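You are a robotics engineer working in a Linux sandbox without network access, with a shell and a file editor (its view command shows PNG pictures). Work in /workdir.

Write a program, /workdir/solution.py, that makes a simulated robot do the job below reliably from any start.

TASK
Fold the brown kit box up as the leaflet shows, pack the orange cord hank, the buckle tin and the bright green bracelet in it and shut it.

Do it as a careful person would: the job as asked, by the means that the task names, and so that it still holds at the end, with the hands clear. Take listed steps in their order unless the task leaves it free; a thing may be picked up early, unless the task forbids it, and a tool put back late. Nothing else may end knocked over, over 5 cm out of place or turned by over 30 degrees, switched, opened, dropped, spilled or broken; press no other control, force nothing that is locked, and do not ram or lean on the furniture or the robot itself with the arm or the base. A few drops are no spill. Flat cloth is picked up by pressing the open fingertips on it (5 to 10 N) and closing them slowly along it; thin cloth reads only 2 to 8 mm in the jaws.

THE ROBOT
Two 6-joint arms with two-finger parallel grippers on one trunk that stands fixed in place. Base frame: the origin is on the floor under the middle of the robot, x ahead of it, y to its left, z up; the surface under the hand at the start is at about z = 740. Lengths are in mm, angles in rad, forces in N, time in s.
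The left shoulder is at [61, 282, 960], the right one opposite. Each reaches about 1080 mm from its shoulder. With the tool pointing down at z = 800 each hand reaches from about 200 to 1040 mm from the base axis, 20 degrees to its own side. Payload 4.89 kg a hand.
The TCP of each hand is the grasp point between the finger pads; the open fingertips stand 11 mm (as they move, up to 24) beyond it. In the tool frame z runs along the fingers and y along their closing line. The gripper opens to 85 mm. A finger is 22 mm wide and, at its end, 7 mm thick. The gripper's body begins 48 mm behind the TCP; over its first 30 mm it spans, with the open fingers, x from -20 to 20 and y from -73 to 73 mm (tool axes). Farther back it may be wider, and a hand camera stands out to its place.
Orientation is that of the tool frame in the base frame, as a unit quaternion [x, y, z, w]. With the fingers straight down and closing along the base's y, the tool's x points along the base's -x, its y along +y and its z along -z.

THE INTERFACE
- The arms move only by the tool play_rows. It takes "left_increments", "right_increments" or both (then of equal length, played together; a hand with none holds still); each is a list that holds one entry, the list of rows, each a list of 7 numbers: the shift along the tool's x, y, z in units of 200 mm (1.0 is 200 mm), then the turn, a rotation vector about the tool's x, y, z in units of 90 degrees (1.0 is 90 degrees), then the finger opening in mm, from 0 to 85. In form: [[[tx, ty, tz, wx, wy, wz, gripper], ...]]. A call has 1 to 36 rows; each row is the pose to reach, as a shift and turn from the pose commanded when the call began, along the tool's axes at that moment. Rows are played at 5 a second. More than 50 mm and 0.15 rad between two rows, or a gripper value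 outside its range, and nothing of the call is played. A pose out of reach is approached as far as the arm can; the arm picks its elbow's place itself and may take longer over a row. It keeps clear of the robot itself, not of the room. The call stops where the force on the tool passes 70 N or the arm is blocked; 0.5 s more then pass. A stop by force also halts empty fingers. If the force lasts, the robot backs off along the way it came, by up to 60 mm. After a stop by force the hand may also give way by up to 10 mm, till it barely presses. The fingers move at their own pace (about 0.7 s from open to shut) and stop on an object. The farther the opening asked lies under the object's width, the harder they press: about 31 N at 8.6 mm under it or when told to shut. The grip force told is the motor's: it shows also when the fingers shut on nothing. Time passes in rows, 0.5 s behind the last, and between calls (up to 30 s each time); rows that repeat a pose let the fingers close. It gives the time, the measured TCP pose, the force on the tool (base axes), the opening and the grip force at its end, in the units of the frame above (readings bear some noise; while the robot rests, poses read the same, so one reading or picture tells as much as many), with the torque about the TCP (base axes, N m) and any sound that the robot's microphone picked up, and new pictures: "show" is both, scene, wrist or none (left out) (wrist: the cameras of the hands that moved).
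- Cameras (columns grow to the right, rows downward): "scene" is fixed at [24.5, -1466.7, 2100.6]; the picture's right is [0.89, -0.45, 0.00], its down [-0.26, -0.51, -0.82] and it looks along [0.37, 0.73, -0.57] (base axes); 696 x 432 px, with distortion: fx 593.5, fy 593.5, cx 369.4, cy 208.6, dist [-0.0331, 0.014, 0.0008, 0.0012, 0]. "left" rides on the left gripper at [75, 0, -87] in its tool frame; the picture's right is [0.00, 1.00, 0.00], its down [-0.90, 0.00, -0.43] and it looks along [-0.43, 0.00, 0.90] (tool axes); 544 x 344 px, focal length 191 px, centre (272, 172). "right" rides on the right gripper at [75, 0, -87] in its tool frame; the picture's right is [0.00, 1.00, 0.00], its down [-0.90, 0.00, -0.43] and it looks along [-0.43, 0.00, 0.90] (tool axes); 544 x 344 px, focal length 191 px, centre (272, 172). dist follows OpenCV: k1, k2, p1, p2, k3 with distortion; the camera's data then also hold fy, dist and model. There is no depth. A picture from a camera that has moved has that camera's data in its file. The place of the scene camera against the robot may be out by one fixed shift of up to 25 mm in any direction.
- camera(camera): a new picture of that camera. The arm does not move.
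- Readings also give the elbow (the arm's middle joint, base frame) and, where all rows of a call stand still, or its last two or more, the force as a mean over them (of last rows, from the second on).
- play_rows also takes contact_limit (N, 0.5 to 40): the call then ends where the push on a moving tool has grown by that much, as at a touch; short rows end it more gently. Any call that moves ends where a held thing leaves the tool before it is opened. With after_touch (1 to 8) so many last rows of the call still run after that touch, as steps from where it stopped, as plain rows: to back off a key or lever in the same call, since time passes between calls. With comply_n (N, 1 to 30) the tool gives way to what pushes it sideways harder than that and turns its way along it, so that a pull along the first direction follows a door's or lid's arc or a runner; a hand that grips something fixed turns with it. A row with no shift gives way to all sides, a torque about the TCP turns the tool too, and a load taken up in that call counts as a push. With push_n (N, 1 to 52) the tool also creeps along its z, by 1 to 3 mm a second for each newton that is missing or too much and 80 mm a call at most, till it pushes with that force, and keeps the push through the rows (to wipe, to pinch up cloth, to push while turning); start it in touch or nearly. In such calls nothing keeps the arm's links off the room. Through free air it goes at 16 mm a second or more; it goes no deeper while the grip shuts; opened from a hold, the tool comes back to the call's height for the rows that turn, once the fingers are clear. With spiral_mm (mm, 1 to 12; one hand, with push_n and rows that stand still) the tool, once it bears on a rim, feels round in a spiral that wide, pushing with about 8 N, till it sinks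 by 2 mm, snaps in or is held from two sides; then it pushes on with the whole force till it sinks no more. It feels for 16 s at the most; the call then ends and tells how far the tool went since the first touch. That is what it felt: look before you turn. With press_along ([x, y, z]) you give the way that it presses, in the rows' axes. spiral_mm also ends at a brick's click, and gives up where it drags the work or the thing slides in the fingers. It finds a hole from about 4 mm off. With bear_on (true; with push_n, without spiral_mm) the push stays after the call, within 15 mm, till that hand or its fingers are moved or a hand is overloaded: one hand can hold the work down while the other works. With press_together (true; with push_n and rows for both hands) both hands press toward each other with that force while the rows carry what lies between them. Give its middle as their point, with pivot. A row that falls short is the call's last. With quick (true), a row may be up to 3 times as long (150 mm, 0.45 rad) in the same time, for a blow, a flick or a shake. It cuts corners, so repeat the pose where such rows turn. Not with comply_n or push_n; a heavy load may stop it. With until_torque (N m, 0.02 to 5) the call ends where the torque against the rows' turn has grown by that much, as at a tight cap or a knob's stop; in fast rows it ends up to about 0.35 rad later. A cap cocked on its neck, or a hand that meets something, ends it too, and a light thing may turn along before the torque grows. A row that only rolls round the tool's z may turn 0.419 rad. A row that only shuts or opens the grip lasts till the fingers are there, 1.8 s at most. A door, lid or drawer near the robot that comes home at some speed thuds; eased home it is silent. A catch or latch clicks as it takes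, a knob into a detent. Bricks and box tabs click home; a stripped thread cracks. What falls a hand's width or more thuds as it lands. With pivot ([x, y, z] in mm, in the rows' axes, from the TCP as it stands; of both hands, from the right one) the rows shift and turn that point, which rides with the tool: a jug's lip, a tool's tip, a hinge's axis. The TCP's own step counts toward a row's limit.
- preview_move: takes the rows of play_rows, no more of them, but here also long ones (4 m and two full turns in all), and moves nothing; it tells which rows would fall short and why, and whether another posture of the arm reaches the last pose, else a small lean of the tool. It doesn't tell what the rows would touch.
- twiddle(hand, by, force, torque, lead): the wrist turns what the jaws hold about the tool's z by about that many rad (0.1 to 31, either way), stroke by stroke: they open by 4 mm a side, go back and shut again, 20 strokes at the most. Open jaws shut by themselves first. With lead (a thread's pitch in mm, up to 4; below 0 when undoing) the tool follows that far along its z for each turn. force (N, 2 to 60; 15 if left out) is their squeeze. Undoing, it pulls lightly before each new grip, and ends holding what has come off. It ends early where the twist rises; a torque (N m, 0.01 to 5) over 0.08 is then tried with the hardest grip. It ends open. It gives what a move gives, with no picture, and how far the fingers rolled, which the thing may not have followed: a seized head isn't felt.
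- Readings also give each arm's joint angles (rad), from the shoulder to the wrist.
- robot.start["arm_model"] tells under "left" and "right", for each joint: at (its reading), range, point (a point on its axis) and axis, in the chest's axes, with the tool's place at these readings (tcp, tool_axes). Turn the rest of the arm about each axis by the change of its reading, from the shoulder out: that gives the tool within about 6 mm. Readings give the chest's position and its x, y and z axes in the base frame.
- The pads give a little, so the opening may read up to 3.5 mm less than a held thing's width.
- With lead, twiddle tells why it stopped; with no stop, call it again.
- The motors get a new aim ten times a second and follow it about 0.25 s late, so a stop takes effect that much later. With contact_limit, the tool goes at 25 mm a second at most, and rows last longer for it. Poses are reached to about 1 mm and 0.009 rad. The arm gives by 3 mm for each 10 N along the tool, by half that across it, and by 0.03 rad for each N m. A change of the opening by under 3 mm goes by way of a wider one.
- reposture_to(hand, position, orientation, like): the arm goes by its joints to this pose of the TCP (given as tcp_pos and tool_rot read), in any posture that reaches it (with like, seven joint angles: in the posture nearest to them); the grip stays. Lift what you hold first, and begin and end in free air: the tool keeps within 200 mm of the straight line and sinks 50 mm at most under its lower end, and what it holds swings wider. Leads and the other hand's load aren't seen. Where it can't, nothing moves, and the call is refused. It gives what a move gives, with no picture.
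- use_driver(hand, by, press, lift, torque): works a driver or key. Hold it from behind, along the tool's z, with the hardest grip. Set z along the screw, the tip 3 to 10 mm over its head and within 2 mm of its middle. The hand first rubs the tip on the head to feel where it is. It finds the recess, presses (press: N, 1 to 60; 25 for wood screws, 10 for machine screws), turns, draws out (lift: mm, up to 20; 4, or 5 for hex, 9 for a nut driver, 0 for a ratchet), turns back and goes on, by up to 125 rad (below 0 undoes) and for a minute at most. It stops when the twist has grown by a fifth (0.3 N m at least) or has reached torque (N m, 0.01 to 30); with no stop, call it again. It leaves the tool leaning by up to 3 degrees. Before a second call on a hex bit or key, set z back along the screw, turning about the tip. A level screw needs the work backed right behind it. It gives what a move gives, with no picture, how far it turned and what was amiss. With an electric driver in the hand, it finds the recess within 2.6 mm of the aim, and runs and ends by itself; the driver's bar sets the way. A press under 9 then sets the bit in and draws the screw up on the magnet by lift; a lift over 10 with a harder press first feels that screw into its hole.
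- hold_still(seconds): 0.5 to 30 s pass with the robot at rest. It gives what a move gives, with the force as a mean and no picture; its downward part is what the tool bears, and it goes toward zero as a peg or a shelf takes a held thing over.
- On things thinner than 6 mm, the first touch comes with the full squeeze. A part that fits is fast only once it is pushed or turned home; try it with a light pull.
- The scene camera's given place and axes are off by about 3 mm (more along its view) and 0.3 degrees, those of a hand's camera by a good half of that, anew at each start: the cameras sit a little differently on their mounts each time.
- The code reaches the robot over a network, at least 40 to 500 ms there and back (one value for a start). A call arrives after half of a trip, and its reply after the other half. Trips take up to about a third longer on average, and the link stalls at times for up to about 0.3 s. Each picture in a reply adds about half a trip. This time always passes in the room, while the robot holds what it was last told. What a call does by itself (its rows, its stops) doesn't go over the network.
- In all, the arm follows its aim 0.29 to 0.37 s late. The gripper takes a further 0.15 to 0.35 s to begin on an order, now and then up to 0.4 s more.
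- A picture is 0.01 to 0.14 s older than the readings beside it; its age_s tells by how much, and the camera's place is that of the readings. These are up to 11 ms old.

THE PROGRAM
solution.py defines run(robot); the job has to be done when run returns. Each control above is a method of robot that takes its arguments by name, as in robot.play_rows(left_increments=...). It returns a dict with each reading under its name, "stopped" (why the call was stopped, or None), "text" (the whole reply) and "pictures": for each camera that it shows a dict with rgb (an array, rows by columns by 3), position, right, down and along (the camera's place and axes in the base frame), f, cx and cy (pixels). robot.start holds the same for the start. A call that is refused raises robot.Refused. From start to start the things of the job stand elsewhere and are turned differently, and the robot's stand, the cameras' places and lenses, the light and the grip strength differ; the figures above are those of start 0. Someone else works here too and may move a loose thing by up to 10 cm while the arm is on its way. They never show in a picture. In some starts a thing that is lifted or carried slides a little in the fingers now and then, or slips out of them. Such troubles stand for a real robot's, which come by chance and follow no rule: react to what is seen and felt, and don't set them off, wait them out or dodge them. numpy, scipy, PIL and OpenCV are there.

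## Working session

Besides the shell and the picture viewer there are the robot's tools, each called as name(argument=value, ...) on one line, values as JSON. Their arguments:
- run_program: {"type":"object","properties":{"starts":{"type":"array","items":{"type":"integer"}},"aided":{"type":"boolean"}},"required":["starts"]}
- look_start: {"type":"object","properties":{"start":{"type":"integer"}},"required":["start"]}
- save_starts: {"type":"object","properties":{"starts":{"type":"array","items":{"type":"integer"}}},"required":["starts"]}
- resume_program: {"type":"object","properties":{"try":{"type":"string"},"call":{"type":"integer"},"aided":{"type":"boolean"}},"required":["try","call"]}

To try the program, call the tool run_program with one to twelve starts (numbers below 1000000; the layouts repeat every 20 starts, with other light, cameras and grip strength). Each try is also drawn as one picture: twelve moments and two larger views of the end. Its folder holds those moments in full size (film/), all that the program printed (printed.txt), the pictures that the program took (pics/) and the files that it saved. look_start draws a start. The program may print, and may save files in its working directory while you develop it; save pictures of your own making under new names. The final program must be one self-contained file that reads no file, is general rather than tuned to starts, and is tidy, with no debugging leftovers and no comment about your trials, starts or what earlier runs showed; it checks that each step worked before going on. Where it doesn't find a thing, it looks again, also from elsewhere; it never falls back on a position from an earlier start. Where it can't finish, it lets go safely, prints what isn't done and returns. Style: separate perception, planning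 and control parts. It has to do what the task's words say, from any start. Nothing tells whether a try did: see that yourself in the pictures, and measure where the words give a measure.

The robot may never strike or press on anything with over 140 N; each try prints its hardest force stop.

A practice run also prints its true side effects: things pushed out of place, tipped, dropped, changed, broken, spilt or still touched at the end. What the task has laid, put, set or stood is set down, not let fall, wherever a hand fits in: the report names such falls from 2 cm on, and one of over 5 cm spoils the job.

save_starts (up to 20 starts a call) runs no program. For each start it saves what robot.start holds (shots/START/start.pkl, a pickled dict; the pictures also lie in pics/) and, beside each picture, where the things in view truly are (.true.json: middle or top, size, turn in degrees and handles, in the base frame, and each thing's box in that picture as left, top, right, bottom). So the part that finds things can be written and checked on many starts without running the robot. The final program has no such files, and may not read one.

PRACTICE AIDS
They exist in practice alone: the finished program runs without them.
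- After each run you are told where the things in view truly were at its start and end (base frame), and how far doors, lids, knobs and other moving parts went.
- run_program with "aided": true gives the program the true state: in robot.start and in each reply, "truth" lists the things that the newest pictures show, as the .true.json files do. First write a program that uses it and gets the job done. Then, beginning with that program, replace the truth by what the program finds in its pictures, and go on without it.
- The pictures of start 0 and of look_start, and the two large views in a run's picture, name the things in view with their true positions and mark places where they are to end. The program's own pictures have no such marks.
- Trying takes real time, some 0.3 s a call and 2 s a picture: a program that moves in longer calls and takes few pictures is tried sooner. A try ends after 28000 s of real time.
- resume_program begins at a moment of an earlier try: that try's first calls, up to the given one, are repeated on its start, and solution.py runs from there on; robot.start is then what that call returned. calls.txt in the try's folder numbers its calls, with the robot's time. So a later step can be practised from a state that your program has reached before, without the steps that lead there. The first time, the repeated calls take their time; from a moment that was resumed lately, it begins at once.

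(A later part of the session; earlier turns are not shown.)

```bash
cd /workdir; cat > dev/ctl.py <<'E'
import numpy as np
from scipy.spatial.transform import Rotation as Rot

HANDS = ('left', 'right')
UP = np.array([0.0, 0.0, 1.0])
TIP = 24.0            # shut fingertips beyond the TCP
HALF_X = 11.0         # half the width of a finger
HALF_Y = 7.0          # half the thickness of the shut fingertips
GIVE = np.array([0.25, 0.25, 0.33])   # mm per N, tool axes


class Setback(Exception):
    """A step that did not work and could not be put right."""


def unit(v):
    v = np.asarray(v, float)
    return v / np.linalg.norm(v)


def cosd(a):
    return np.cos(np.radians(a))


def sind(a):
    return np.sin(np.radians(a))


def wrap(a):
    return (a + 180.0) % 360.0 - 180.0


def tool_axes(azimuth, lean=0.0, sway=0.0):
    """Tool pointing down, camera toward `azimuth`; its top leans toward the camera
    by `lean` and to the camera's left by `sway` (degrees)."""
    ahead = np.array([cosd(azimuth), sind(azimuth), 0.0])
    left = np.cross(UP, ahead)
    base = np.column_stack([ahead, -left, -UP])
    return Rot.from_rotvec(np.radians(lean * left - sway * ahead)).as_matrix() @ base


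class Pose:
    """A TCP position and tool axes in the base frame, with a finger opening."""

    def __init__(self, p, R, grip=0.0):
        self.p, self.R, self.grip = np.array(p, float), R, float(grip)

    @staticmethod
    def at_tip(tip, R, grip=0.0):
        return Pose(np.asarray(tip) - TIP * R[:, 2], R, grip)

    @property
    def tip(self):
        return self.p + TIP * self.R[:, 2]

    def moved(self, shift, grip=None):
        return Pose(self.p + shift, self.R, self.grip if grip is None else grip)

    def gripping(self, grip):
        return Pose(self.p, self.R, grip)


class Arms:
    """Plays paths of absolute poses and keeps track of what was commanded."""

    def __init__(self, robot):
        self.robot = robot
        self.last = robot.start
        self.aim = {h: self.measured(h) for h in HANDS}
        for pose in self.aim.values():
            pose.grip = 0.0 if pose.grip < 3 else min(pose.grip, 85.0)

    def measured(self, hand):
        R = Rot.from_quat(self.last[hand + '_tool_rot']).as_matrix()
        return Pose(self.last[hand + '_tcp_pos'], R, self.last[hand + '_gripper_width'])

    def force(self, hand):
        return np.array(self.last.get(hand + '_mean force') or self.last[hand + '_wrist_force'])

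    def width(self, hand):
        return self.last[hand + '_gripper_width']

    def _rows(self, hand, path, step, turn):
        rows, a = [], self.aim[hand]
        for b in path:
            spin = Rot.from_matrix(a.R.T @ b.R).as_rotvec()
            n = max(1, int(np.ceil(max(np.linalg.norm(b.p - a.p) / step, np.linalg.norm(spin) / turn) - 1e-6)))
            rows += [Pose(a.p + (b.p - a.p) * i / n, a.R @ Rot.from_rotvec(spin * i / n).as_matrix(), b.grip)
                     for i in range(1, n + 1)]
            a = b
        return rows

    def play(self, paths, step=40.0, turn=0.14, rest=0, **options):
        """Moves each hand in `paths` through its poses; returns why it stopped, or None."""
        rows = {h: self._rows(h, path, step, turn) for h, path in paths.items()}
        count = max(map(len, rows.values())) + rest
        rows = {h: r + [r[-1]] * (count - len(r)) for h, r in rows.items()}
        for first in range(0, count, 36):
            chunk = {h: r[first:first + 36] for h, r in rows.items()}
            increments = {}
            for h, poses in chunk.items():
                a = self.aim[h]
                increments[h + '_increments'] = [[
                    [*(a.R.T @ (b.p - a.p) / 200).tolist(),
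                     *(Rot.from_matrix(a.R.T @ b.R).as_rotvec() / (np.pi / 2)).tolist(), b.grip] for b in poses]]
            self.last = self.robot.play_rows(**increments, **options)
            stopped = self.last['stopped']
            DBG.after(self, chunk)
            for h, poses in chunk.items():
                self.aim[h] = self.measured(h).gripping(poses[-1].grip) if stopped else poses[-1]
            if stopped:
                return stopped
        return None

    def move(self, hand, *path, **options):
        return self.play({hand: path}, **options)

    def roll_of(self, hand, pose):
        """The camera's heading, counted from the way back along the arm (the wrist's mid range)."""
        side = 1 if hand == 'left' else -1
        reach = pose.p[:2] - 150 * pose.R[:2, 2] - [60, 420 * side]
        back = np.degrees(np.arctan2(reach[1], reach[0]) + side * np.arcsin(min(1, 130 / np.linalg.norm(reach)))) + 180
        upright = Rot.align_vectors([-UP], [pose.R[:, 2]])[0].apply(pose.R[:, 0])
        return back, wrap(np.degrees(np.arctan2(upright[1], upright[0])) - back)

    def route(self, hand, goal, height):
        """Up to `height` (of the fingertips), across while turning the way the wrist allows, and down."""
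        a = self.aim[hand]
        a = a.moved(UP * max(0.0, height - a.tip[2]))
        b = goal.moved(UP * max(0.0, height - goal.tip[2]))
        path = [a]
        (back_a, roll_a), (back_b, roll_b) = self.roll_of(hand, a), self.roll_of(hand, b)
        if abs(roll_a - roll_b) > 150:
            heading = back_a + wrap(back_b - back_a) / 2 + (roll_a + roll_b) / 2
            path.append(Pose.at_tip((a.tip + b.tip) / 2, tool_axes(heading), goal.grip))
        return path + [b, goal]

    def travel(self, goals, height, **options):
        return self.play({h: self.route(h, goal, height) for h, goal in goals.items()}, **options)

    def look(self, camera):
        reply = self.robot.camera(camera=camera)
        DBG.seen(reply)
        return reply['pictures'][camera]
E
cat > dev/dbg.py <<'E'
np.set_printoptions(precision=1, suppress=True, linewidth=200)
class DBG:
    T = {}; n = 0; now = {}
    @staticmethod
    def after(arms, chunk):
        o = arms.last; DBG.n += 1
        head = ' '.join(l for l in o['text'].split('clock:')[0].strip().split('\n') if 'joints allow' not in l)
        tail = [l for l in o['text'].split('\n') if 'sound' in l or 'heard' in l]
        if head or tail: print('   >>', DBG.n, head[:300], tail)
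        DBG.seen(o, 0)
    @staticmethod
    def seen(o, k=1):
        DBG.n += k
        if o.get('truth'):
            DBG.now = {t['name'].replace('brown kit box ', '').replace('brown kit box', 'box'): t for t in o['truth']}
            DBG.T.update(DBG.now)
    @staticmethod
    def rep(arms, tag, box=None):
        s = ''
        for h in HANDS:
            m = arms.measured(h); F = arms.force(h); e = m.p - arms.aim[h].p; t = m.tip
            if box is not None: t, F, e = box.local(t), box.axes.T @ F, box.axes.T @ e
            s += f' | {h[0]} tip{t} e{e} F{F} w{arms.width(h)}'
        print(f'#{DBG.n} {tag} t{arms.last["clock"]}' + s)
    @staticmethod
    def ang(tag=''):
        sh = lambda k: ''.join(w[0] for w in k.split()) if len(k.split()) > 2 else k
        print(f'#{DBG.n} {tag}', {sh(k): t['now'] for k, t in DBG.now.items() if 'now' in t and abs(t['now']) > 2}, [(t['centre'], t['yaw'], t['tilt']) for k, t in DBG.now.items() if k == 'box'])
E
cat > dev/plan.py <<'E'
CARD = 3.0
TABLE = 740.0
class Box:
    """The box's frame: u across it away from the robot, v from the front wall to the lid, z up from the table."""
    def __init__(self, centre, heading, table):
        self.origin = np.array([centre[0], centre[1], table], float)
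        self.heading = heading                      # of v, degrees
        self.flip = 1 if sind(heading) > 0 else -1
        v = np.array([cosd(heading), sind(heading), 0.0])
        self.axes = np.column_stack([self.flip * np.cross(v, UP), v, UP])
        self.front, self.back = ('right', 'left') if self.flip > 0 else ('left', 'right')
    def point(self, u, v, z=0.0): return self.origin + self.axes @ [u, v, z]
    def way(self, u, v, z=0.0): return self.axes @ [u, v, z]
    def local(self, p): return (np.asarray(p) - self.origin) @ self.axes
    def tool(self, azimuth, lean=0.0, sway=0.0):
        d = self.way(cosd(azimuth), sind(azimuth))
        return tool_axes(np.degrees(np.arctan2(d[1], d[0])), lean, sway * self.flip)

class Crease:
    """A fold line lying flat: `at` is a point on it, `out` the heading of its flap (box frame)."""
    def __init__(self, box, at, out, length):
        self.box, self.length, self.heading = box, length, out
        self.hinge = box.point(*at, CARD / 2)
        self.out = box.way(cosd(out), sind(out))
    def point(self, radius, angle, off=0.0):
        """A point `radius` along the flap folded by `angle`, `off` outside its middle plane."""
        return self.hinge + self.out * (radius * cosd(angle) + off * sind(angle)) + UP * (radius * sind(angle) - off * cosd(angle))
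    def finger(self, contact, lean=0.0):
        """The shut fingers, camera outward, with their leading edge at `contact`."""
        R = self.box.tool(self.heading, lean)
        return Pose.at_tip(contact + HALF_X * R[:, 0], R)
E
cat > dev/e4.py <<'E'
def truebox(arms, cam):
    arms.look(cam); b = DBG.T['box']; 
    yaw = b['yaw']
    if 'lid' in DBG.now and 'front wall' in DBG.now and abs(DBG.now['lid']['now'])<2 and abs(DBG.now['front wall']['now'])<2:
        d = np.array(DBG.now['lid']['centre']) - DBG.now['front wall']['centre']; yaw = np.degrees(np.arctan2(d[1], d[0])) - 90
    return Box(b['centre'], yaw + 90, TABLE)

def pressing(pose, newtons):
    return pose.moved(-pose.R @ (GIVE * (pose.R.T @ UP)) * newtons)

def holder(box, hand, u, v, z=CARD, lean=28):
    R = box.tool(90 if hand == box.front else 270, -lean)
    return Pose.at_tip(box.point(u, v, z) - HALF_X * R[:, 0] * -1 + 0, R) 

def hold(arms, box, hand, u, v, newtons=30):
    p = holder(box, hand, u, v)
    arms.travel({hand: p.moved(UP * 15)}, TABLE + 110)
    arms.move(hand, p.moved(UP * 3), pressing(p, newtons), step=4, rest=2)
    DBG.rep(arms, 'hold', box)

def park(box, hand):
    s = 1 if hand == 'left' else -1
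    return Pose([620, 330 * s, 980], tool_axes(180))

def drag(arms, box, target):
    def spots(b): return {b.front: holder(b, b.front, 0, -100, lean=15), b.back: holder(b, b.back, 0, 230, lean=15)}
    s = spots(box)
    arms.travel({h: p.moved(UP * 15) for h, p in s.items()}, TABLE + 110)
    arms.play({h: [p.moved(UP * 3), pressing(p, 10)] for h, p in s.items()}, step=4, rest=2); DBG.rep(arms, 'press', box)
    n = 16
    steps = [spots(Box(box.origin + (target.origin - box.origin) * i / n, box.heading + wrap(target.heading - box.heading) * i / n, TABLE)) for i in range(1, n + 1)]
    arms.play({h: [pressing(q[h], 10) for q in steps] for h in s}, rest=2); DBG.rep(arms, 'dragged', target)
    arms.play({h: [steps[-1][h].moved(UP * 10), steps[-1][h].moved(UP * 150)] for h in s}, step=20)

def lift(arms, hand, c, to=55, push=11.0):
    edge = c.point(c.length, 0, CARD / 2 + 0.7)
    arms.travel({hand: c.finger(edge + c.out * 9 + UP * 12)}, TABLE + 110)
    arms.move(hand, c.finger(edge + c.out * 7), c.finger(edge + c.out * 4), step=4)
    DBG.rep(arms, 'table', c.box)
    bite = 3.0
    for _ in range(3):
        arms.move(hand, c.finger(edge - c.out * bite), step=3, rest=3)
        f = arms.force(hand) @ c.out; DBG.rep(arms, 'bite %.1f' % bite, c.box)
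        if abs(f - push) < 2.5: break
        bite += np.clip((push - f) * 0.3, -3, 3)
    arms.move(hand, *[c.finger(c.point(c.length - bite, a, CARD / 2 + 0.7)) for a in np.linspace(0, to, 9)[1:]], show='wrist')
    DBG.rep(arms, 'lifted', c.box); DBG.ang()
    arms.move(hand, c.finger(c.point(c.length + 12, to, 0)), c.finger(c.point(c.length + 12, 25, 0)), step=10, show='wrist'); DBG.ang('free')

def overfold(arms, hand, c, start, to, height):
    low = c.point(c.length, start, CARD / 2)
    drop = c.length * sind(72) + CARD / 2 - height
    path = [c.finger(c.point(c.length + 8, 0, -3))]
    for a in np.linspace(start, 72, 5):
        p = c.point(c.length, a, CARD / 2) - UP * drop; p[2] = max(p[2], c.box.origin[2] + 4)
        path.append(c.finger(p))
    for a in np.linspace(90, to, 5):
        r = (height - CARD / 2 + CARD / 2 * cosd(a)) / sind(a)
        path.append(c.finger(c.point(min(r, c.length - 9), a, CARD / 2)))
    arms.move(hand, *path, step=8, rest=2, show='wrist'); DBG.rep(arms, 'over', c.box); DBG.ang()
    arms.move(hand, path[-1].moved(c.out * 20 + UP * 12), c.finger(c.point(25, 0, -height - 12)), c.finger(c.point(25, 0, -90)), step=15, show='wrist'); DBG.ang('free')

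def ear(arms, hand, box, su, sv, to=128, side=84):
    R = box.tool(90 * sv)
    z = 24; lean_out = (z + 8) / np.tan(np.radians(side))
    hinge = box.point(su * (86.5 + lean_out), sv * 73.3, z)
    def at(a, r=38):
        d = box.way(-su * sind(a), sv * cosd(a)); n = box.way(su * cosd(a), sv * sind(a))
        off = CARD / 2 + HALF_X * abs(n @ R[:, 0]) + 9 * abs(n @ R[:, 1])
        return Pose.at_tip(hinge + d * r + n * off, R)
    arms.travel({hand: at(-22)}, TABLE + 75)
    arms.move(hand, *[at(a) for a in np.linspace(-10, to, 12)], rest=2, show='wrist'); DBG.rep(arms, 'ear', box); DBG.ang()
    arms.move(hand, *[at(a) for a in np.linspace(to, 45, 5)], at(45).moved(UP * 60), show='wrist'); DBG.ang('free')

def run(robot):
    arms = Arms(robot); DBG.seen(robot.start, 0)
    b = DBG.T['box']; box = Box(b['centre'], b['yaw'] + 90, TABLE)
    drag(arms, box, Box([695, 0], 90 * box.flip, TABLE))
    box = truebox(arms, box.front); print(box.origin, box.heading)
    F, L = box.front, box.back
    arms.travel({L: park(box, L)}, TABLE + 110)
    hold(arms, box, F, 0, -20)
    for su in (-1, 1):
        c = Crease(box, (su * 86.5, 30), 90 - 90 * su, 47)
        lift(arms, L, c)
        overfold(arms, L, c, 28, 142, 24)
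    for su in (1, -1): ear(arms, L, box, su, 1)
    arms.travel({F: park(box, F)}, TABLE + 110)
    hold(arms, box, L, 0, 15)
    for su in (1, -1): ear(arms, F, box, su, -1)
    arms.look(L); DBG.ang()
E
cat > dev/mk.sh <<'E'
#!/bin/bash
cd /workdir/dev; cat "$@" > ../solution.py; python3 -m py_compile ../solution.py; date
E
cat > dev/out.sh <<'E'
#!/bin/bash
cd /workdir; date; d=$(ls -d runs/* | tail -1); echo $d; cat $d/printed.txt
E
chmod +x dev/*.sh; python3 - <<'E'
exec(open('/workdir/dev/ctl.py').read())
print(tool_axes(180).round(2)); print(tool_axes(90,-28).round(2))
E
dev/mk.sh ctl.py dbg.py plan.py e4.py
```

```text
[[-1.  0.  0.]
 [ 0.  1.  0.]
 [ 0.  0. -1.]]
[[ 0.    1.    0.  ]
 [ 0.88 -0.    0.47]
 [ 0.47 -0.   -0.88]]
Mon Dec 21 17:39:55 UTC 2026
```

run_program(starts=[4], aided=true)

```text
start 4: the program ran to its end; ended at 118 s after 39 calls; force stops 0; side effects: kit box is still touched; picture: runs/006_start4/film.png
truly, at the start (base frame, mm): brown kit box middle [810.0, -25.0, 741.0], turned 7.0 degrees; orange cord hank middle [893.0, 331.0, 750.0], turned -47.0 degrees; brown kit box inside top [809.0, -24.0, 743.0], turned 7.0 degrees; buckle tin middle [967.0, -237.0, 749.0], turned -52.0 degrees; bright green bracelet middle [784.0, -339.0, 749.0], turned -34.0 degrees; brown kit box left lid wing middle [686.0, 159.0, 741.0], turned to 0.0 degrees (shut 90.0, open 0.0); brown kit box left back ear middle [688.0, 60.0, 741.0], turned to 0.0 degrees (shut 90.0, open 0.0); brown kit box left side middle [700.0, -39.0, 741.0], turned to 0.0 degrees (shut 90.0, open 0.0); brown kit box lid middle [785.0, 168.0, 741.0], turned to 0.0 degrees (shut 90.0, open 0.0); brown kit box lid flap middle [774.0, 258.0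, 741.0], turned to 0.0 degrees (shut 90.0, open 0.0); brown kit box back wall middle [797.0, 74.0, 741.0], turned to -0.0 degrees (shut 90.0, open 0.0); brown kit box left front ear middle [713.0, -141.0, 741.0], turned to -0.0 degrees (shut 90.0, open 0.0)
truly, at the end (base frame, mm): brown kit box middle [720.0, -5.0, 741.0], turned 5.0 degrees; orange cord hank middle [893.0, 331.0, 750.0], turned -47.0 degrees; brown kit box inside top [720.0, -3.0, 743.0], turned 5.0 degrees; buckle tin middle [967.0, -237.0, 749.0], turned -52.0 degrees; bright green bracelet middle [784.0, -339.0, 749.0], turned -34.0 degrees; brown kit box back wall middle [710.0, 95.0, 741.0], turned to 0.1 degrees (shut 90.0, open 0.0); brown kit box right side middle [829.0, 5.0, 743.0], turned to 4.2 degrees (shut 90.0, open 0.0); brown kit box left front ear middle [620.0, -117.0, 742.0], turned to 0.1 degrees (shut 90.0, open 0.0); brown kit box left side middle [610.0, -15.0, 742.0], turned to 0.1 degrees (shut 90.0, open 0.0); brown kit box front wall middle [729.0, -105.0, 742.0], turned to 0.0 degrees (shut 90.0, open 0.0); brown kit box wall top middle [732.0, -132.0, 742.0], turned to 0.1 degrees (shut 90.0, open 0.0); brown kit box right back ear middle [820.0, 104.0, 743.0], turned to 0.0 degrees (shut 90.0, open 0.0); brown kit box inner wall middle [734.0, -158.0, 742.0], turned to 0.0 degrees (shut 90.0, open 0.0); brown kit box left back ear middle [601.0, 84.0, 742.0], turned to 0.1 degrees (shut 90.0, open 0.0); brown kit box right front ear middle [839.0, -97.0, 743.0], turned to 0.0 degrees (shut 90.0, open 0.0); brown kit box lid middle [702.0, 189.0, 742.0], turned to -0.1 degrees (shut 90.0, open 0.0)
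truly, parts that move: brown kit box left lid wing turns from 90 (shut) to 0 (open) degrees: 0 at the start, 0 to 0.1 on the way, 0.1 at the end; brown kit box left back ear turns from 90 (shut) to 0 (open) degrees: 0 at the start, 0 to 0.1 on the way, 0.1 at the end; brown kit box left side turns from 90 (shut) to 0 (open) degrees: 0 at the start, 0 to 0.1 on the way, 0.1 at the end; brown kit box lid turns from 90 (shut) to 0 (open) degrees: 0 at the start, -0.1 to 0.1 on the way, -0.1 at the end; brown kit box lid flap turns from 90 (shut) to 0 (open) degrees: 0 at the start, 0 to 0.1 on the way, 0.1 at the end; brown kit box back wall turns from 90 (shut) to 0 (open) degrees: -0 at the start, -0.1 to 0.1 on the way, 0.1 at the end; brown kit box left front ear turns from 90 (shut) to 0 (open) degrees: -0 at the start, -0 to 0.1 on the way, 0.1 at the end; brown kit box front wall turns from 90 (shut) to 0 (open) degrees: -0 at the start, -0 to -0 on the way, 0 at the end
 1.2 -0.6 -0.2] w0.0 | r tip[  0.5 -10.2   7.3] e[ 0.4 -0.9  8.5] F[-3.1 -0.9 16.4] w0.1
#13  {} [([724.0, -4.0, 741.0], 3.0, 0)]
#14 free {} [([724.0, -4.0, 741.0], 3.0, 0)]
#15 over t40.8 | l tip[-71.3  29.6  24. ] e[-0.  -0.3  0. ] F[ 0.1 -0.   0.2] w0.0 | r tip[  0.5 -10.2   7.3] e[ 0.4 -0.9  8.5] F[-2.7 -1.  16.1] w0.1
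#15  {} [([724.0, -4.0, 741.0], 3.0, 0)]
#16 free {} [([724.0, -4.0, 741.0], 3.0, 0)]
#18 table t52.0 | l tip[147.5  30.6  -0.2] e[-1.   0.6  0.5] F[-0.  -0.5  2.5] w0.0 | r tip[  0.6 -10.1   7.3] e[ 0.5 -0.8  8.5] F[-1.9 -0.9 16.8] w0.1
#19 bite 3.0 t54.1 | l tip[144.1  30.7  -0.1] e[2.4 0.7 0.6] F[9.1 0.6 0. ] w0.0 | r tip[ 0.2 -9.9  7.3] e[ 0.1 -0.7  8.5] F[-4.  -1.3 16.9] w0.1
#20 lifted t56.5 | l tip[124.1  30.3  36.2] e[-0.4  0.3 -0.1] F[-0.4 -0.6  0.3] w0.0 | r tip[-0.1 -9.8  7.4] e[-0.2 -0.6  8.5] F[-3.5 -1.  17.2] w0.1
#20  {'right side': 3.8} [([723.0, -4.0, 741.0], 3.0, 0)]
#21 free {'right side': 3.8} [([723.0, -4.0, 741.0], 3.0, 0)]
#22 over t63.8 | l tip[70.4 30.  24.7] e[-0.8  0.1  0.7] F[-0.2  0.1 -0.2] w0.0 | r tip[ 0.  -9.9  7.3] e[ 0.  -0.7  8.5] F[-6.  -1.3 16.8] w0.1
#22  {'right side': 4.2} [([719.0, -5.0, 741.0], 5.0, 0)]
#23 free {'right side': 4.2} [([719.0, -5.0, 741.0], 5.0, 0)]
#25 ear t74.1 | l tip[50.  61.9 24. ] e[-0.2 -0.4  0. ] F[ 0.1  0.1 -0.1] w0.0 | r tip[ 0.4 -9.8  7.3] e[ 0.3 -0.6  8.5] F[-5.1 -1.1 17. ] w0.1
#25  {'right side': 4.2} [([719.0, -5.0, 741.0], 5.0, 0)]
#26 free {'right side': 4.2} [([719.0, -5.0, 741.0], 5.0, 0)]
#28 ear t82.6 | l tip[-50.5  61.8  24.1] e[-0.3 -0.5  0.1] F[-0.2 -0.3 -0.2] w0.0 | r tip[ 0.5 -9.8  7.3] e[ 0.5 -0.6  8.5] F[-4.2 -0.7 16.7] w0.1
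#28  {'right side': 4.2} [([719.0, -5.0, 741.0], 5.0, 0)]
#29 free {'right side': 4.2} [([719.0, -5.0, 741.0], 5.0, 0)]
#32 hold t98.2 | l tip[0.3 4.4 7.6] e[0.3 0.2 8.7] F[-4.9  1.7 17.6] w0.0 | r tip[-119.9 -319.2  216.1] e[-0.6  0.1  0.1] F[0.  0.1 0. ] w0.1
#34 ear t105.7 | l tip[0.4 4.3 7.6] e[0.4 0.1 8.7] F[-4.6  1.4 17.6] w0.0 | r tip[ 49.9 -62.4  24.5] e[-0.5 -0.1  0.5] F[-0.   0.3 -0.3] w0.1
#34  {'right side': 4.2} [([720.0, -5.0, 741.0], 5.0, 0)]
#35 free {'right side': 4.2} [([720.0, -5.0, 741.0], 5.0, 0)]
#37 ear t115.1 | l tip[0.6 4.3 7.6] e[0.6 0.1 8.7] F[-3.9  0.9 17.7] w0.0 | r tip[-50.2 -62.2  23.4] e[ 0.   0.2 -0.6] F[-0.1  0.1  0.2] w0.1
#37  {'right side': 4.2} [([720.0, -5.0, 741.0], 5.0, 0)]
#38 free {'right side': 4.2} [([720.0, -5.0, 741.0], 5.0, 0)]
#39  {'right side': 4.2} [([720.0, -5.0, 741.0], 5.0, 0)]
```

```bash
cd /workdir; dev/out.sh
```

```text
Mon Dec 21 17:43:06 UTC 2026
runs/006_start4
#2 press t6.4 | l tip[  0.4 219.4   5.3] e[0.4 0.2 2.7] F[-1.6  0.5  5.5] w0.0 | r tip[ -0.7 -89.7   5.6] e[-0.7 -0.5  3. ] F[-1.5 -0.2  3.7] w0.1
#3 dragged t10.9 | l tip[  1.7 219.7   5.4] e[1.5 0.5 2.8] F[ 2.4 -0.1  6.5] w0.0 | r tip[  0.7 -89.5   5.5] e[ 0.6 -0.3  2.9] F[ 2.3 -1.1  6.5] w0.1
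[723.  -5. 740.] 92.91083782616775
#8 hold t22.1 | l tip[-86.4 340.1 216.1] e[-0.6  0.2  0.1] F[ 0.1 -0.  -0.4] w0.0 | r tip[  0.3 -10.2   7.3] e[ 0.3 -1.   8.5] F[-6.  -2.6 16.7] w0.1
#10 table t27.4 | l tip[-148.9   30.1   -0.6] e[-0.3  0.2  0.1] F[0.6 0.2 0.5] w0.0 | r tip[  0.4 -10.1   7.3] e[ 0.3 -0.9  8.5] F[-3.8 -1.4 16.6] w0.1
#11 bite 3.0 t29.5 | l tip[-147.9   30.2   -0.3] e[-6.   0.2  0.4] F[-15.    2.7   6. ] w0.0 | r tip[  0.4 -10.1   7.3] e[ 0.3 -0.9  8.5] F[-1.9 -1.6 15.2] w0.1
#12 bite 1.8 t31.1 | l tip[-147.8   30.2   -0.3] e[-4.8  0.2  0.4] F[-11.4   2.2   3. ] w0.0 | r tip[  0.4 -10.1   7.3] e[ 0.3 -0.9  8.5] F[-2.2 -1.5 15.4] w0.1
#13 lifted t33.6 | l tip[-125.5   30.    37.3] e[-0.2  0.   0. ] F[ 1.2 -0.6 -0.2] w0.0 | r tip[  0.5 -10.2   7.3] e[ 0.4 -0.9  8.5] F[-3.1 -0.9 16.4] w0.1
#13  {} [([724.0, -4.0, 741.0], 3.0, 0)]
#14 free {} [([724.0, -4.0, 741.0], 3.0, 0)]
#15 over t40.8 | l tip[-71.3  29.6  24. ] e[-0.  -0.3  0. ] F[ 0.1 -0.   0.2] w0.0 | r tip[  0.5 -10.2   7.3] e[ 0.4 -0.9  8.5] F[-2.7 -1.  16.1] w0.1
#15  {} [([724.0, -4.0, 741.0], 3.0, 0)]
#16 free {} [([724.0, -4.0, 741.0], 3.0, 0)]
#18 table t52.0 | l tip[147.5  30.6  -0.2] e[-1.   0.6  0.5] F[-0.  -0.5  2.5] w0.0 | r tip[  0.6 -10.1   7.3] e[ 0.5 -0.8  8.5] F[-1.9 -0.9 16.8] w0.1
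#19 bite 3.0 t54.1 | l tip[144.1  30.7  -0.1] e[2.4 0.7 0.6] F[9.1 0.6 0. ] w0.0 | r tip[ 0.2 -9.9  7.3] e[ 0.1 -0.7  8.5] F[-4.  -1.3 16.9] w0.1
#20 lifted t56.5 | l tip[124.1  30.3  36.2] e[-0.4  0.3 -0.1] F[-0.4 -0.6  0.3] w0.0 | r tip[-0.1 -9.8  7.4] e[-0.2 -0.6  8.5] F[-3.5 -1.  17.2] w0.1
#20  {'right side': 3.8} [([723.0, -4.0, 741.0], 3.0, 0)]
#21 free {'right side': 3.8} [([723.0, -4.0, 741.0], 3.0, 0)]
#22 over t63.8 | l tip[70.4 30.  24.7] e[-0.8  0.1  0.7] F[-0.2  0.1 -0.2] w0.0 | r tip[ 0.  -9.9  7.3] e[ 0.  -0.7  8.5] F[-6.  -1.3 16.8] w0.1
#22  {'right side': 4.2} [([719.0, -5.0, 741.0], 5.0, 0)]
#23 free {'right side': 4.2} [([719.0, -5.0, 741.0], 5.0, 0)]
#25 ear t74.1 | l tip[50.  61.9 24. ] e[-0.2 -0.4  0. ] F[ 0.1  0.1 -0.1] w0.0 | r tip[ 0.4 -9.8  7.3] e[ 0.3 -0.6  8.5] F[-5.1 -1.1 17. ] w0.1
#25  {'right side': 4.2} [([719.0, -5.0, 741.0], 5.0, 0)]
#26 free {'right side': 4.2} [([719.0, -5.0, 741.0], 5.0, 0)]
#28 ear t82.6 | l tip[-50.5  61.8  24.1] e[-0.3 -0.5  0.1] F[-0.2 -0.3 -0.2] w0.0 | r tip[ 0.5 -9.8  7.3] e[ 0.5 -0.6  8.5] F[-4.2 -0.7 16.7] w0.1
#28  {'right side': 4.2} [([719.0, -5.0, 741.0], 5.0, 0)]
#29 free {'right side': 4.2} [([719.0, -5.0, 741.0], 5.0, 0)]
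#32 hold t98.2 | l tip[0.3 4.4 7.6] e[0.3 0.2 8.7] F[-4.9  1.7 17.6] w0.0 | r tip[-119.9 -319.2  216.1] e[-0.6  0.1  0.1] F[0.  0.1 0. ] w0.1
#34 ear t105.7 | l tip[0.4 4.3 7.6] e[0.4 0.1 8.7] F[-4.6  1.4 17.6] w0.0 | r tip[ 49.9 -62.4  24.5] e[-0.5 -0.1  0.5] F[-0.   0.3 -0.3] w0.1
#34  {'right side': 4.2} [([720.0, -5.0, 741.0], 5.0, 0)]
#35 free {'right side': 4.2} [([720.0, -5.0, 741.0], 5.0, 0)]
#37 ear t115.1 | l tip[0.6 4.3 7.6] e[0.6 0.1 8.7] F[-3.9  0.9 17.7] w0.0 | r tip[-50.2 -62.2  23.4] e[ 0.   0.2 -0.6] F[-0.1  0.1  0.2] w0.1
#37  {'right side': 4.2} [([720.0, -5.0, 741.0], 5.0, 0)]
#38 free {'right side': 4.2} [([720.0, -5.0, 741.0], 5.0, 0)]
#39  {'right side': 4.2} [([720.0, -5.0, 741.0], 5.0, 0)]
```

```bash
cd /workdir; python3 - <<'E'
s=open('dev/e4.py').read()
open('dev/common.py','w').write(s[:s.index('def run(robot)')])
E
cat > dev/e5.py <<'E'
def run(robot):
    arms = Arms(robot); 
    box = Box([723.5,-4.5], 92.9, TABLE); F,L=box.front,box.back
    arms.move(F, arms.aim[F].moved(UP*20)); arms.aim[F]=arms.measured(F).gripping(0)
    hold(arms, box, F, 0, 0, 70)
    R=box.tool(180)
    for lean in (0,-20):
        R=box.tool(270,lean)
        p=Pose.at_tip(box.point(0,190,CARD+11*abs(sind(lean))),R)
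        arms.travel({L:p.moved(UP*10)},TABLE+100)
        arms.move(L,p.moved(UP*-5),step=3,rest=3); DBG.rep(arms,'press',box)
        for d in (3,6,9,12,20,30):
            arms.move(L,p.moved(box.way(0,d,-5)),step=3); DBG.rep(arms,'slide %d'%d,box)
        arms.move(L,p.moved(box.way(0,30,20)))
    box=truebox(arms,F); DBG.ang()
    c = Crease(box, (86.5, 20), 0, 47); hand=L
    edge = c.point(c.length, 0, CARD / 2 + 0.3)
    arms.travel({hand: c.finger(edge + c.out * 9 + UP * 12)}, TABLE + 110)
    arms.move(hand, c.finger(edge + c.out * 7), c.finger(edge + c.out * 4), step=4); DBG.rep(arms, 'table', c.box)
    bite=6
    arms.move(hand, c.finger(edge - c.out * bite), step=3, rest=3); DBG.rep(arms, 'bite', c.box)
    for a in (3,6,10,15,20,25,30,40,50,60):
        arms.move(hand, c.finger(c.point(c.length - bite, a, CARD / 2 + 0.3)), show='wrist'); DBG.rep(arms, 'a%d'%a, c.box); DBG.ang()
E
dev/mk.sh ctl.py dbg.py plan.py common.py e5.py
```

```text
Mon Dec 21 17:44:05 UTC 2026
```

resume_program(try="006_start4", call=8, aided=true)

```text
start 4: the program ran to its end; ended at 82 s after 36 calls; force stops 0; side effects: kit box is still touched; kit box right side is still touched; picture: runs/007_start4/film.png
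truly, at the start (base frame, mm): brown kit box middle [810.0, -25.0, 741.0], turned 7.0 degrees; orange cord hank middle [893.0, 331.0, 750.0], turned -47.0 degrees; brown kit box inside top [809.0, -24.0, 743.0], turned 7.0 degrees; buckle tin middle [967.0, -237.0, 749.0], turned -52.0 degrees; bright green bracelet middle [784.0, -339.0, 749.0], turned -34.0 degrees; brown kit box left lid wing middle [686.0, 159.0, 741.0], turned to 0.0 degrees (shut 90.0, open 0.0); brown kit box left back ear middle [688.0, 60.0, 741.0], turned to 0.0 degrees (shut 90.0, open 0.0); brown kit box left side middle [700.0, -39.0, 741.0], turned to 0.0 degrees (shut 90.0, open 0.0); brown kit box lid middle [785.0, 168.0, 741.0], turned to 0.0 degrees (shut 90.0, open 0.0); brown kit box lid flap middle [774.0, 258.0, 741.0], turned to 0.0 degrees (shut 90.0, open 0.0); brown kit box back wall middle [797.0, 74.0, 741.0], turned to -0.0 degrees (shut 90.0, open 0.0); brown kit box left front ear middle [713.0, -141.0, 741.0], turned to -0.0 degrees (shut 90.0, open 0.0)
truly, at the end (base frame, mm): brown kit box middle [724.0, -3.0, 741.0], turned 3.0 degrees; brown kit box inside top [724.0, -1.0, 743.0], turned 3.0 degrees; buckle tin middle [967.0, -237.0, 749.0], turned -52.0 degrees; bright green bracelet middle [784.0, -339.0, 749.0], turned -34.0 degrees; brown kit box right side middle [823.0, 3.0, 761.0], turned to 57.3 degrees (shut 90.0, open 0.0); brown kit box right back ear middle [817.0, 102.0, 761.0], turned to 0.1 degrees (shut 90.0, open 0.0); brown kit box front wall middle [729.0, -103.0, 742.0], turned to 0.0 degrees (shut 90.0, open 0.0); brown kit box back wall middle [718.0, 97.0, 741.0], turned to 0.1 degrees (shut 90.0, open 0.0); brown kit box left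 side middle [614.0, -9.0, 741.0], turned to 0.1 degrees (shut 90.0, open 0.0); brown kit box wall top middle [731.0, -130.0, 742.0], turned to 0.1 degrees (shut 90.0, open 0.0); brown kit box right front ear middle [829.0, -100.0, 761.0], turned to 0.0 degrees (shut 90.0, open 0.0); brown kit box left front ear middle [620.0, -111.0, 742.0], turned to 0.1 degrees (shut 90.0, open 0.0); brown kit box left back ear middle [608.0, 90.0, 742.0], turned to 0.1 degrees (shut 90.0, open 0.0); brown kit box inner wall middle [732.0, -156.0, 742.0], turned to 0.0 degrees (shut 90.0, open 0.0); brown kit box right lid wing middle [812.0, 201.0, 742.0], turned to 0.2 degrees (shut 90.0, open 0.0); brown kit box lid middle [713.0, 192.0, 742.0], turned to -0.1 degrees (shut 90.0, open 0.0)
truly, parts that move: brown kit box left lid wing turns from 90 (shut) to 0 (open) degrees: 0 at the start, 0 to 0.1 on the way, 0.1 at the end; brown kit box left back ear turns from 90 (shut) to 0 (open) degrees: 0 at the start, 0 to 0.1 on the way, 0.1 at the end; brown kit box left side turns from 90 (shut) to 0 (open) degrees: 0 at the start, 0 to 0.1 on the way, 0.1 at the end; brown kit box lid turns from 90 (shut) to 0 (open) degrees: 0 at the start, -0.1 to 0 on the way, -0.1 at the end; brown kit box lid flap turns from 90 (shut) to 0 (open) degrees: 0 at the start, 0 to 0.1 on the way, 0.1 at the end; brown kit box back wall turns from 90 (shut) to 0 (open) degrees: -0 at the start, -0.1 to 0.1 on the way, 0.1 at the end; brown kit box left front ear turns from 90 (shut) to 0 (open) degrees: -0 at the start, -0 to 0.1 on the way, 0.1 at the end; brown kit box front wall turns from 90 (shut) to 0 (open) degrees: -0 at the start, -0 to -0 on the way, 0 at the end
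 21. ] F[-6.7 -4.7 39. ] w0.0
#20 slide 30 t55.9 | l tip[  1.4 218.1   6.3] e[ 1.3 -1.8  4.5] F[ 0.3 -4.3  7.3] w0.0 | r tip[ 1.1 10.4  7.4] e[ 0.8 -1.8 21. ] F[-6.7 -4.  39.8] w0.0
#22  {} [([724.0, -3.0, 741.0], 3.0, 0)]
#25 table t68.8 | l tip[149.3  19.5   0. ] e[ 0.8 -0.4  0.3] F[ 0.7  0.6 -0.5] w0.0 | r tip[0.9 9.  7.4] e[ 1.1 -1.7 21. ] F[-7.1 -4.2 40.8] w0.0
#26 bite t71.0 | l tip[144.3  19.8   2. ] e[ 5.3 -0.1  2.3] F[13.4 -0.4  0. ] w0.0 | r tip[0.9 9.1 7.4] e[ 1.2 -1.6 21. ] F[-7.2 -4.  40.9] w0.0
#27 a3 t72.0 | l tip[144.1  20.2   3.2] e[5.1 0.4 1.4] F[12.8 -1.  -0.8] w0.0 | r tip[0.9 9.2 7.4] e[ 1.2 -1.6 21. ] F[-7.9 -4.1 41.5] w0.0
#27  {'right side': 3.8} [([724.0, -3.0, 741.0], 3.0, 0)]
#28 a6 t73.2 | l tip[143.8  20.3   5.1] e[4.9 0.4 1.1] F[13.4 -0.  -1.9] w0.0 | r tip[0.8 9.2 7.4] e[ 1.1 -1.6 21. ] F[-7.4 -3.7 40.1] w0.0
#28  {'right side': 6.3} [([724.0, -3.0, 741.0], 3.0, 0)]
#29 a10 t74.3 | l tip[143.4  20.4   8.3] e[4.8 0.5 1.5] F[14.4 -1.2 -1. ] w0.0 | r tip[0.8 9.2 7.4] e[ 1.1 -1.6 21. ] F[-6.6 -3.4 41.3] w0.0
#29  {'right side': 9.8} [([724.0, -3.0, 741.0], 3.0, 0)]
#30 a15 t75.4 | l tip[142.7  20.3  11.5] e[4.7 0.4 1.1] F[12.5 -0.1 -2.1] w0.0 | r tip[0.8 9.3 7.4] e[ 1.1 -1.5 21. ] F[-8.2 -3.7 41. ] w0.0
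#30  {'right side': 13.9} [([724.0, -3.0, 741.0], 3.0, 0)]
#31 a20 t76.5 | l tip[141.7  20.3  15. ] e[4.7 0.4 1.2] F[12.  0. -2.] w0.0 | r tip[0.8 9.3 7.4] e[ 1.1 -1.5 21. ] F[-7.5 -3.9 41.4] w0.0
#31  {'right side': 18.5} [([724.0, -3.0, 741.0], 3.0, 0)]
#32 a25 t77.6 | l tip[140.3  20.3  19.6] e[4.5 0.5 2.4] F[12.  -0.2  1.2] w0.0 | r tip[0.8 9.3 7.4] e[ 1.1 -1.5 21. ] F[-6.6 -4.2 39.7] w0.0
#32  {'right side': 24.2} [([724.0, -3.0, 741.0], 3.0, 0)]
#33 a30 t78.8 | l tip[138.6  20.3  22.8] e[4.3 0.4 2.4] F[10.7 -0.5  1. ] w0.0 | r tip[0.8 9.3 7.5] e[ 1.1 -1.5 21. ] F[-7.4 -3.  41.1] w0.0
#33  {'right side': 28.7} [([724.0, -3.0, 741.0], 3.0, 0)]
#34 a40 t79.9 | l tip[134.8  20.3  29.2] e[4.3 0.5 2.7] F[9.6 0.1 2.1] w0.0 | r tip[0.8 9.3 7.5] e[ 1.1 -1.5 21. ] F[-7.3 -2.7 39.9] w0.0
#34  {'right side': 38.1} [([724.0, -3.0, 741.0], 3.0, 0)]
#35 a50 t81.0 | l tip[129.4  20.2  35.1] e[3.9 0.3 3.3] F[ 8.6 -0.2  3.3] w0.0 | r tip[0.7 9.3 7.5] e[ 1.  -1.5 21. ] F[-7.1 -2.9 39.9] w0.0
#35  {'right side': 47.8} [([724.0, -3.0, 741.0], 3.0, 0)]
#36 a60 t82.1 | l tip[122.8  20.   40.5] e[2.9 0.2 4.4] F[7.5 0.6 4.2] w0.0 | r tip[0.7 9.3 7.5] e[ 1.  -1.5 21. ] F[-7.5 -3.2 39.9] w0.0
#36  {'right side': 57.2} [([724.0, -3.0, 741.0], 3.0, 0)]
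```

```bash
cd /workdir; dev/out.sh | head -24
```

```text
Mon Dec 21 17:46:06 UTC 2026
runs/007_start4
#3 hold t28.3 | l tip[-87.4 339.3 216.7] e[-0.7  0.2  0.7] F[-0.2 -0.1 -0.2] w0.0 | r tip[ 0.6 10.   7.3] e[ 0.4 -2.2 20.9] F[-9.8 -6.4 41.1] w0.0
#5 press t35.6 | l tip[  0.1 189.9   2.6] e[ 0.  -0.2  4.6] F[-3.8  1.2  9.1] w0.0 | r tip[ 0.9 10.1  7.3] e[ 0.6 -2.1 20.9] F[-8.3 -5.5 40.5] w0.0
#6 slide 3 t36.7 | l tip[  0.3 190.8   2.8] e[ 0.2 -2.2  4.8] F[-1.4 -4.9  9.1] w0.0 | r tip[ 0.9 10.1  7.3] e[ 0.6 -2.1 20.9] F[-9.7 -5.9 41.3] w0.0
#7 slide 6 t37.7 | l tip[  0.8 192.9   2.6] e[ 0.7 -3.   4.6] F[-1.2 -5.  10.4] w0.0 | r tip[ 1.  10.2  7.3] e[ 0.7 -2.  20.9] F[-8.1 -5.7 41.1] w0.0
#8 slide 9 t38.7 | l tip[  1.  196.1   2.8] e[ 0.8 -2.8  4.8] F[-1.8 -6.2 11.5] w0.0 | r tip[ 1.  10.2  7.3] e[ 0.7 -2.  20.9] F[-7.2 -4.5 40.8] w0.0
#9 slide 12 t39.8 | l tip[  0.9 199.4   2.8] e[ 0.7 -2.5  4.8] F[-0.1 -5.7  7.9] w0.0 | r tip[ 1.  10.2  7.3] e[ 0.7 -2.  20.9] F[-8.1 -5.1 39.8] w0.0
#10 slide 20 t41.2 | l tip[  0.4 208.    2.9] e[ 0.2 -1.9  4.9] F[ 0.3 -4.3  7.6] w0.0 | r tip[ 1.  10.2  7.3] e[ 0.7 -2.  20.9] F[-8.5 -5.6 39.6] w0.0
#11 slide 30 t42.8 | l tip[  0.7 216.6   2.6] e[ 0.5 -3.2  4.6] F[ 0.2 -5.4  9.9] w0.0 | r tip[ 1.1 10.3  7.3] e[ 0.8 -1.9 20.9] F[-7.9 -3.7 40.6] w0.0
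#14 press t48.7 | l tip[  0.6 190.    6.3] e[0.6 0.  4.6] F[-3.4  1.6  9. ] w0.0 | r tip[ 1.2 10.4  7.3] e[ 0.9 -1.8 20.9] F[-7.3 -4.5 40.1] w0.0
#15 slide 3 t49.7 | l tip[  1.4 190.7   6.3] e[ 1.3 -2.1  4.5] F[-2.  -5.5  9.3] w0.0 | r tip[ 1.2 10.4  7.3] e[ 0.9 -1.8 20.9] F[-7.  -3.7 39.4] w0.0
#16 slide 6 t50.8 | l tip[  0.9 193.9   6.6] e[ 0.8 -2.   4.8] F[ 1.2 -4.9  8.8] w0.0 | r tip[ 1.2 10.4  7.3] e[ 0.9 -1.8 20.9] F[-7.  -4.9 40.5] w0.0
#17 slide 9 t51.8 | l tip[  1.5 196.5   6.2] e[ 1.4 -2.3  4.4] F[-1.8 -5.5  9.6] w0.0 | r tip[ 1.1 10.3  7.4] e[ 0.8 -1.9 21. ] F[-7.  -3.6 39.6] w0.0
#18 slide 12 t52.8 | l tip[  1.5 200.1   6.5] e[ 1.4 -1.7  4.7] F[-0.1 -5.7  8.1] w0.0 | r tip[ 1.1 10.3  7.4] e[ 0.8 -1.9 21. ] F[-7.  -3.8 40.3] w0.0
#19 slide 20 t54.3 | l tip[  1.4 208.1   6.2] e[ 1.3 -1.7  4.4] F[-0.3 -6.5 10.3] w0.0 | r tip[ 1.1 10.4  7.4] e[ 0.8 -1.8 21. ] F[-6.7 -4.7 39. ] w0.0
#20 slide 30 t55.9 | l tip[  1.4 218.1   6.3] e[ 1.3 -1.8  4.5] F[ 0.3 -4.3  7.3] w0.0 | r tip[ 1.1 10.4  7.4] e[ 0.8 -1.8 21. ] F[-6.7 -4.  39.8] w0.0
#22  {} [([724.0, -3.0, 741.0], 3.0, 0)]
#25 table t68.8 | l tip[149.3  19.5   0. ] e[ 0.8 -0.4  0.3] F[ 0.7  0.6 -0.5] w0.0 | r tip[0.9 9.  7.4] e[ 1.1 -1.7 21. ] F[-7.1 -4.2 40.8] w0.0
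#26 bite t71.0 | l tip[144.3  19.8   2. ] e[ 5.3 -0.1  2.3] F[13.4 -0.4  0. ] w0.0 | r tip[0.9 9.1 7.4] e[ 1.2 -1.6 21. ] F[-7.2 -4.  40.9] w0.0
#27 a3 t72.0 | l tip[144.1  20.2   3.2] e[5.1 0.4 1.4] F[12.8 -1.  -0.8] w0.0 | r tip[0.9 9.2 7.4] e[ 1.2 -1.6 21. ] F[-7.9 -4.1 41.5] w0.0
#27  {'right side': 3.8} [([724.0, -3.0, 741.0], 3.0, 0)]
#28 a6 t73.2 | l tip[143.8  20.3   5.1] e[4.9 0.4 1.1] F[13.4 -0.  -1.9] w0.0 | r tip[0.8 9.2 7.4] e[ 1.1 -1.6 21. ] F[-7.4 -3.7 40.1] w0.0
#28  {'right side': 6.3} [([724.0, -3.0, 741.0], 3.0, 0)]
```

```bash
cd /workdir; python3 - <<'E'
s=open('dev/ctl.py').read()
s=s.replace("GIVE = np.array([0.25, 0.25, 0.33])   # mm per N, tool axes","GIVE = 0.45           # how far the arm yields, mm per N")
s=s.replace("    def roll_of(",'''    def bear(self, wanted, rounds=2, within=3.0):
        """Shifts the hands in `wanted` until the force on each is the one asked for."""
        for _ in range(rounds):
            errors = {h: self.force(h) - f for h, f in wanted.items()}
            if max(np.linalg.norm(e) for e in errors.values()) < within:
                break
            self.play({h: [self.aim[h].moved(np.clip(0.85 * GIVE * e, -6, 6))] for h, e in errors.items()}, step=4, rest=2)

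    def roll_of(''')
open('dev/ctl.py','w').write(s)
s=open('dev/common.py').read()
s=s.replace("return pose.moved(-pose.R @ (GIVE * (pose.R.T @ UP)) * newtons)","return pose.moved(-UP * GIVE * newtons)")
s=s.replace("newtons=30):","newtons=40):").replace("""step=4, rest=2)
    DBG.rep(arms, 'hold', box)""","""step=4, rest=2)
    arms.bear({hand: UP * newtons})
    DBG.rep(arms, 'hold', box)""")
s=s.replace("pressing(p, 10)] for h, p in s.items()}, step=4, rest=2); DBG","pressing(p, 20)] for h, p in s.items()}, step=4, rest=2); DBG").replace("pressing(q[h], 10)","pressing(q[h], 20)")
s=s.replace("to=55, push=11.0):\n    edge = c.point(c.length, 0, CARD / 2 + 0.7)","to=58, push=15.0, below=0.7):\n    edge = c.point(c.length, 0, CARD / 2 + below)").replace("bite = 3.0","bite = 6.0").replace("(push - f) * 0.3","(push - f) * 0.4")
s=s.replace("c.finger(c.point(c.length - bite, a, CARD / 2 + 0.7)) for a in np.linspace(0, to, 9)[1:]]","c.finger(c.point(c.length - bite, a, CARD / 2) - UP * below) for a in np.linspace(0, to, 11)[1:]]")
open('dev/common.py','w').write(s)
E
cat > dev/e6.py <<'E'
def run(robot):
    arms = Arms(robot); DBG.seen(robot.start, 0)
    b = DBG.T['box']; box = Box(b['centre'], b['yaw'] + 90, TABLE)
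    for _ in range(3):
        drag(arms, box, Box([678, 0], 90 * box.flip, TABLE))
        box = truebox(arms, box.front); print(box.origin, box.heading)
        if abs(box.origin[0]-678)<8 and abs(wrap(box.heading-90*box.flip))<3: break
    F, L = box.front, box.back
    arms.travel({L: park(box, L)}, TABLE + 110)
    hold(arms, box, F, 0, -20)
    for su in (-1, 1):
        c = Crease(box, (su * 86.5, 30), 90 - 90 * su, 47)
        lift(arms, L, c, below=3 if su<0 else 0.7)
        overfold(arms, L, c, 28, 142, 24)
    for su in (1, -1): ear(arms, L, box, su, 1)
    arms.travel({F: park(box, F)}, TABLE + 110)
    hold(arms, box, L, 0, 15, 25)
    for su in (1, -1): ear(arms, F, box, su, -1)
    arms.look(L); DBG.ang()
E
dev/mk.sh ctl.py dbg.py plan.py common.py e6.py
```

```text
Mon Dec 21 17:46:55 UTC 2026
```

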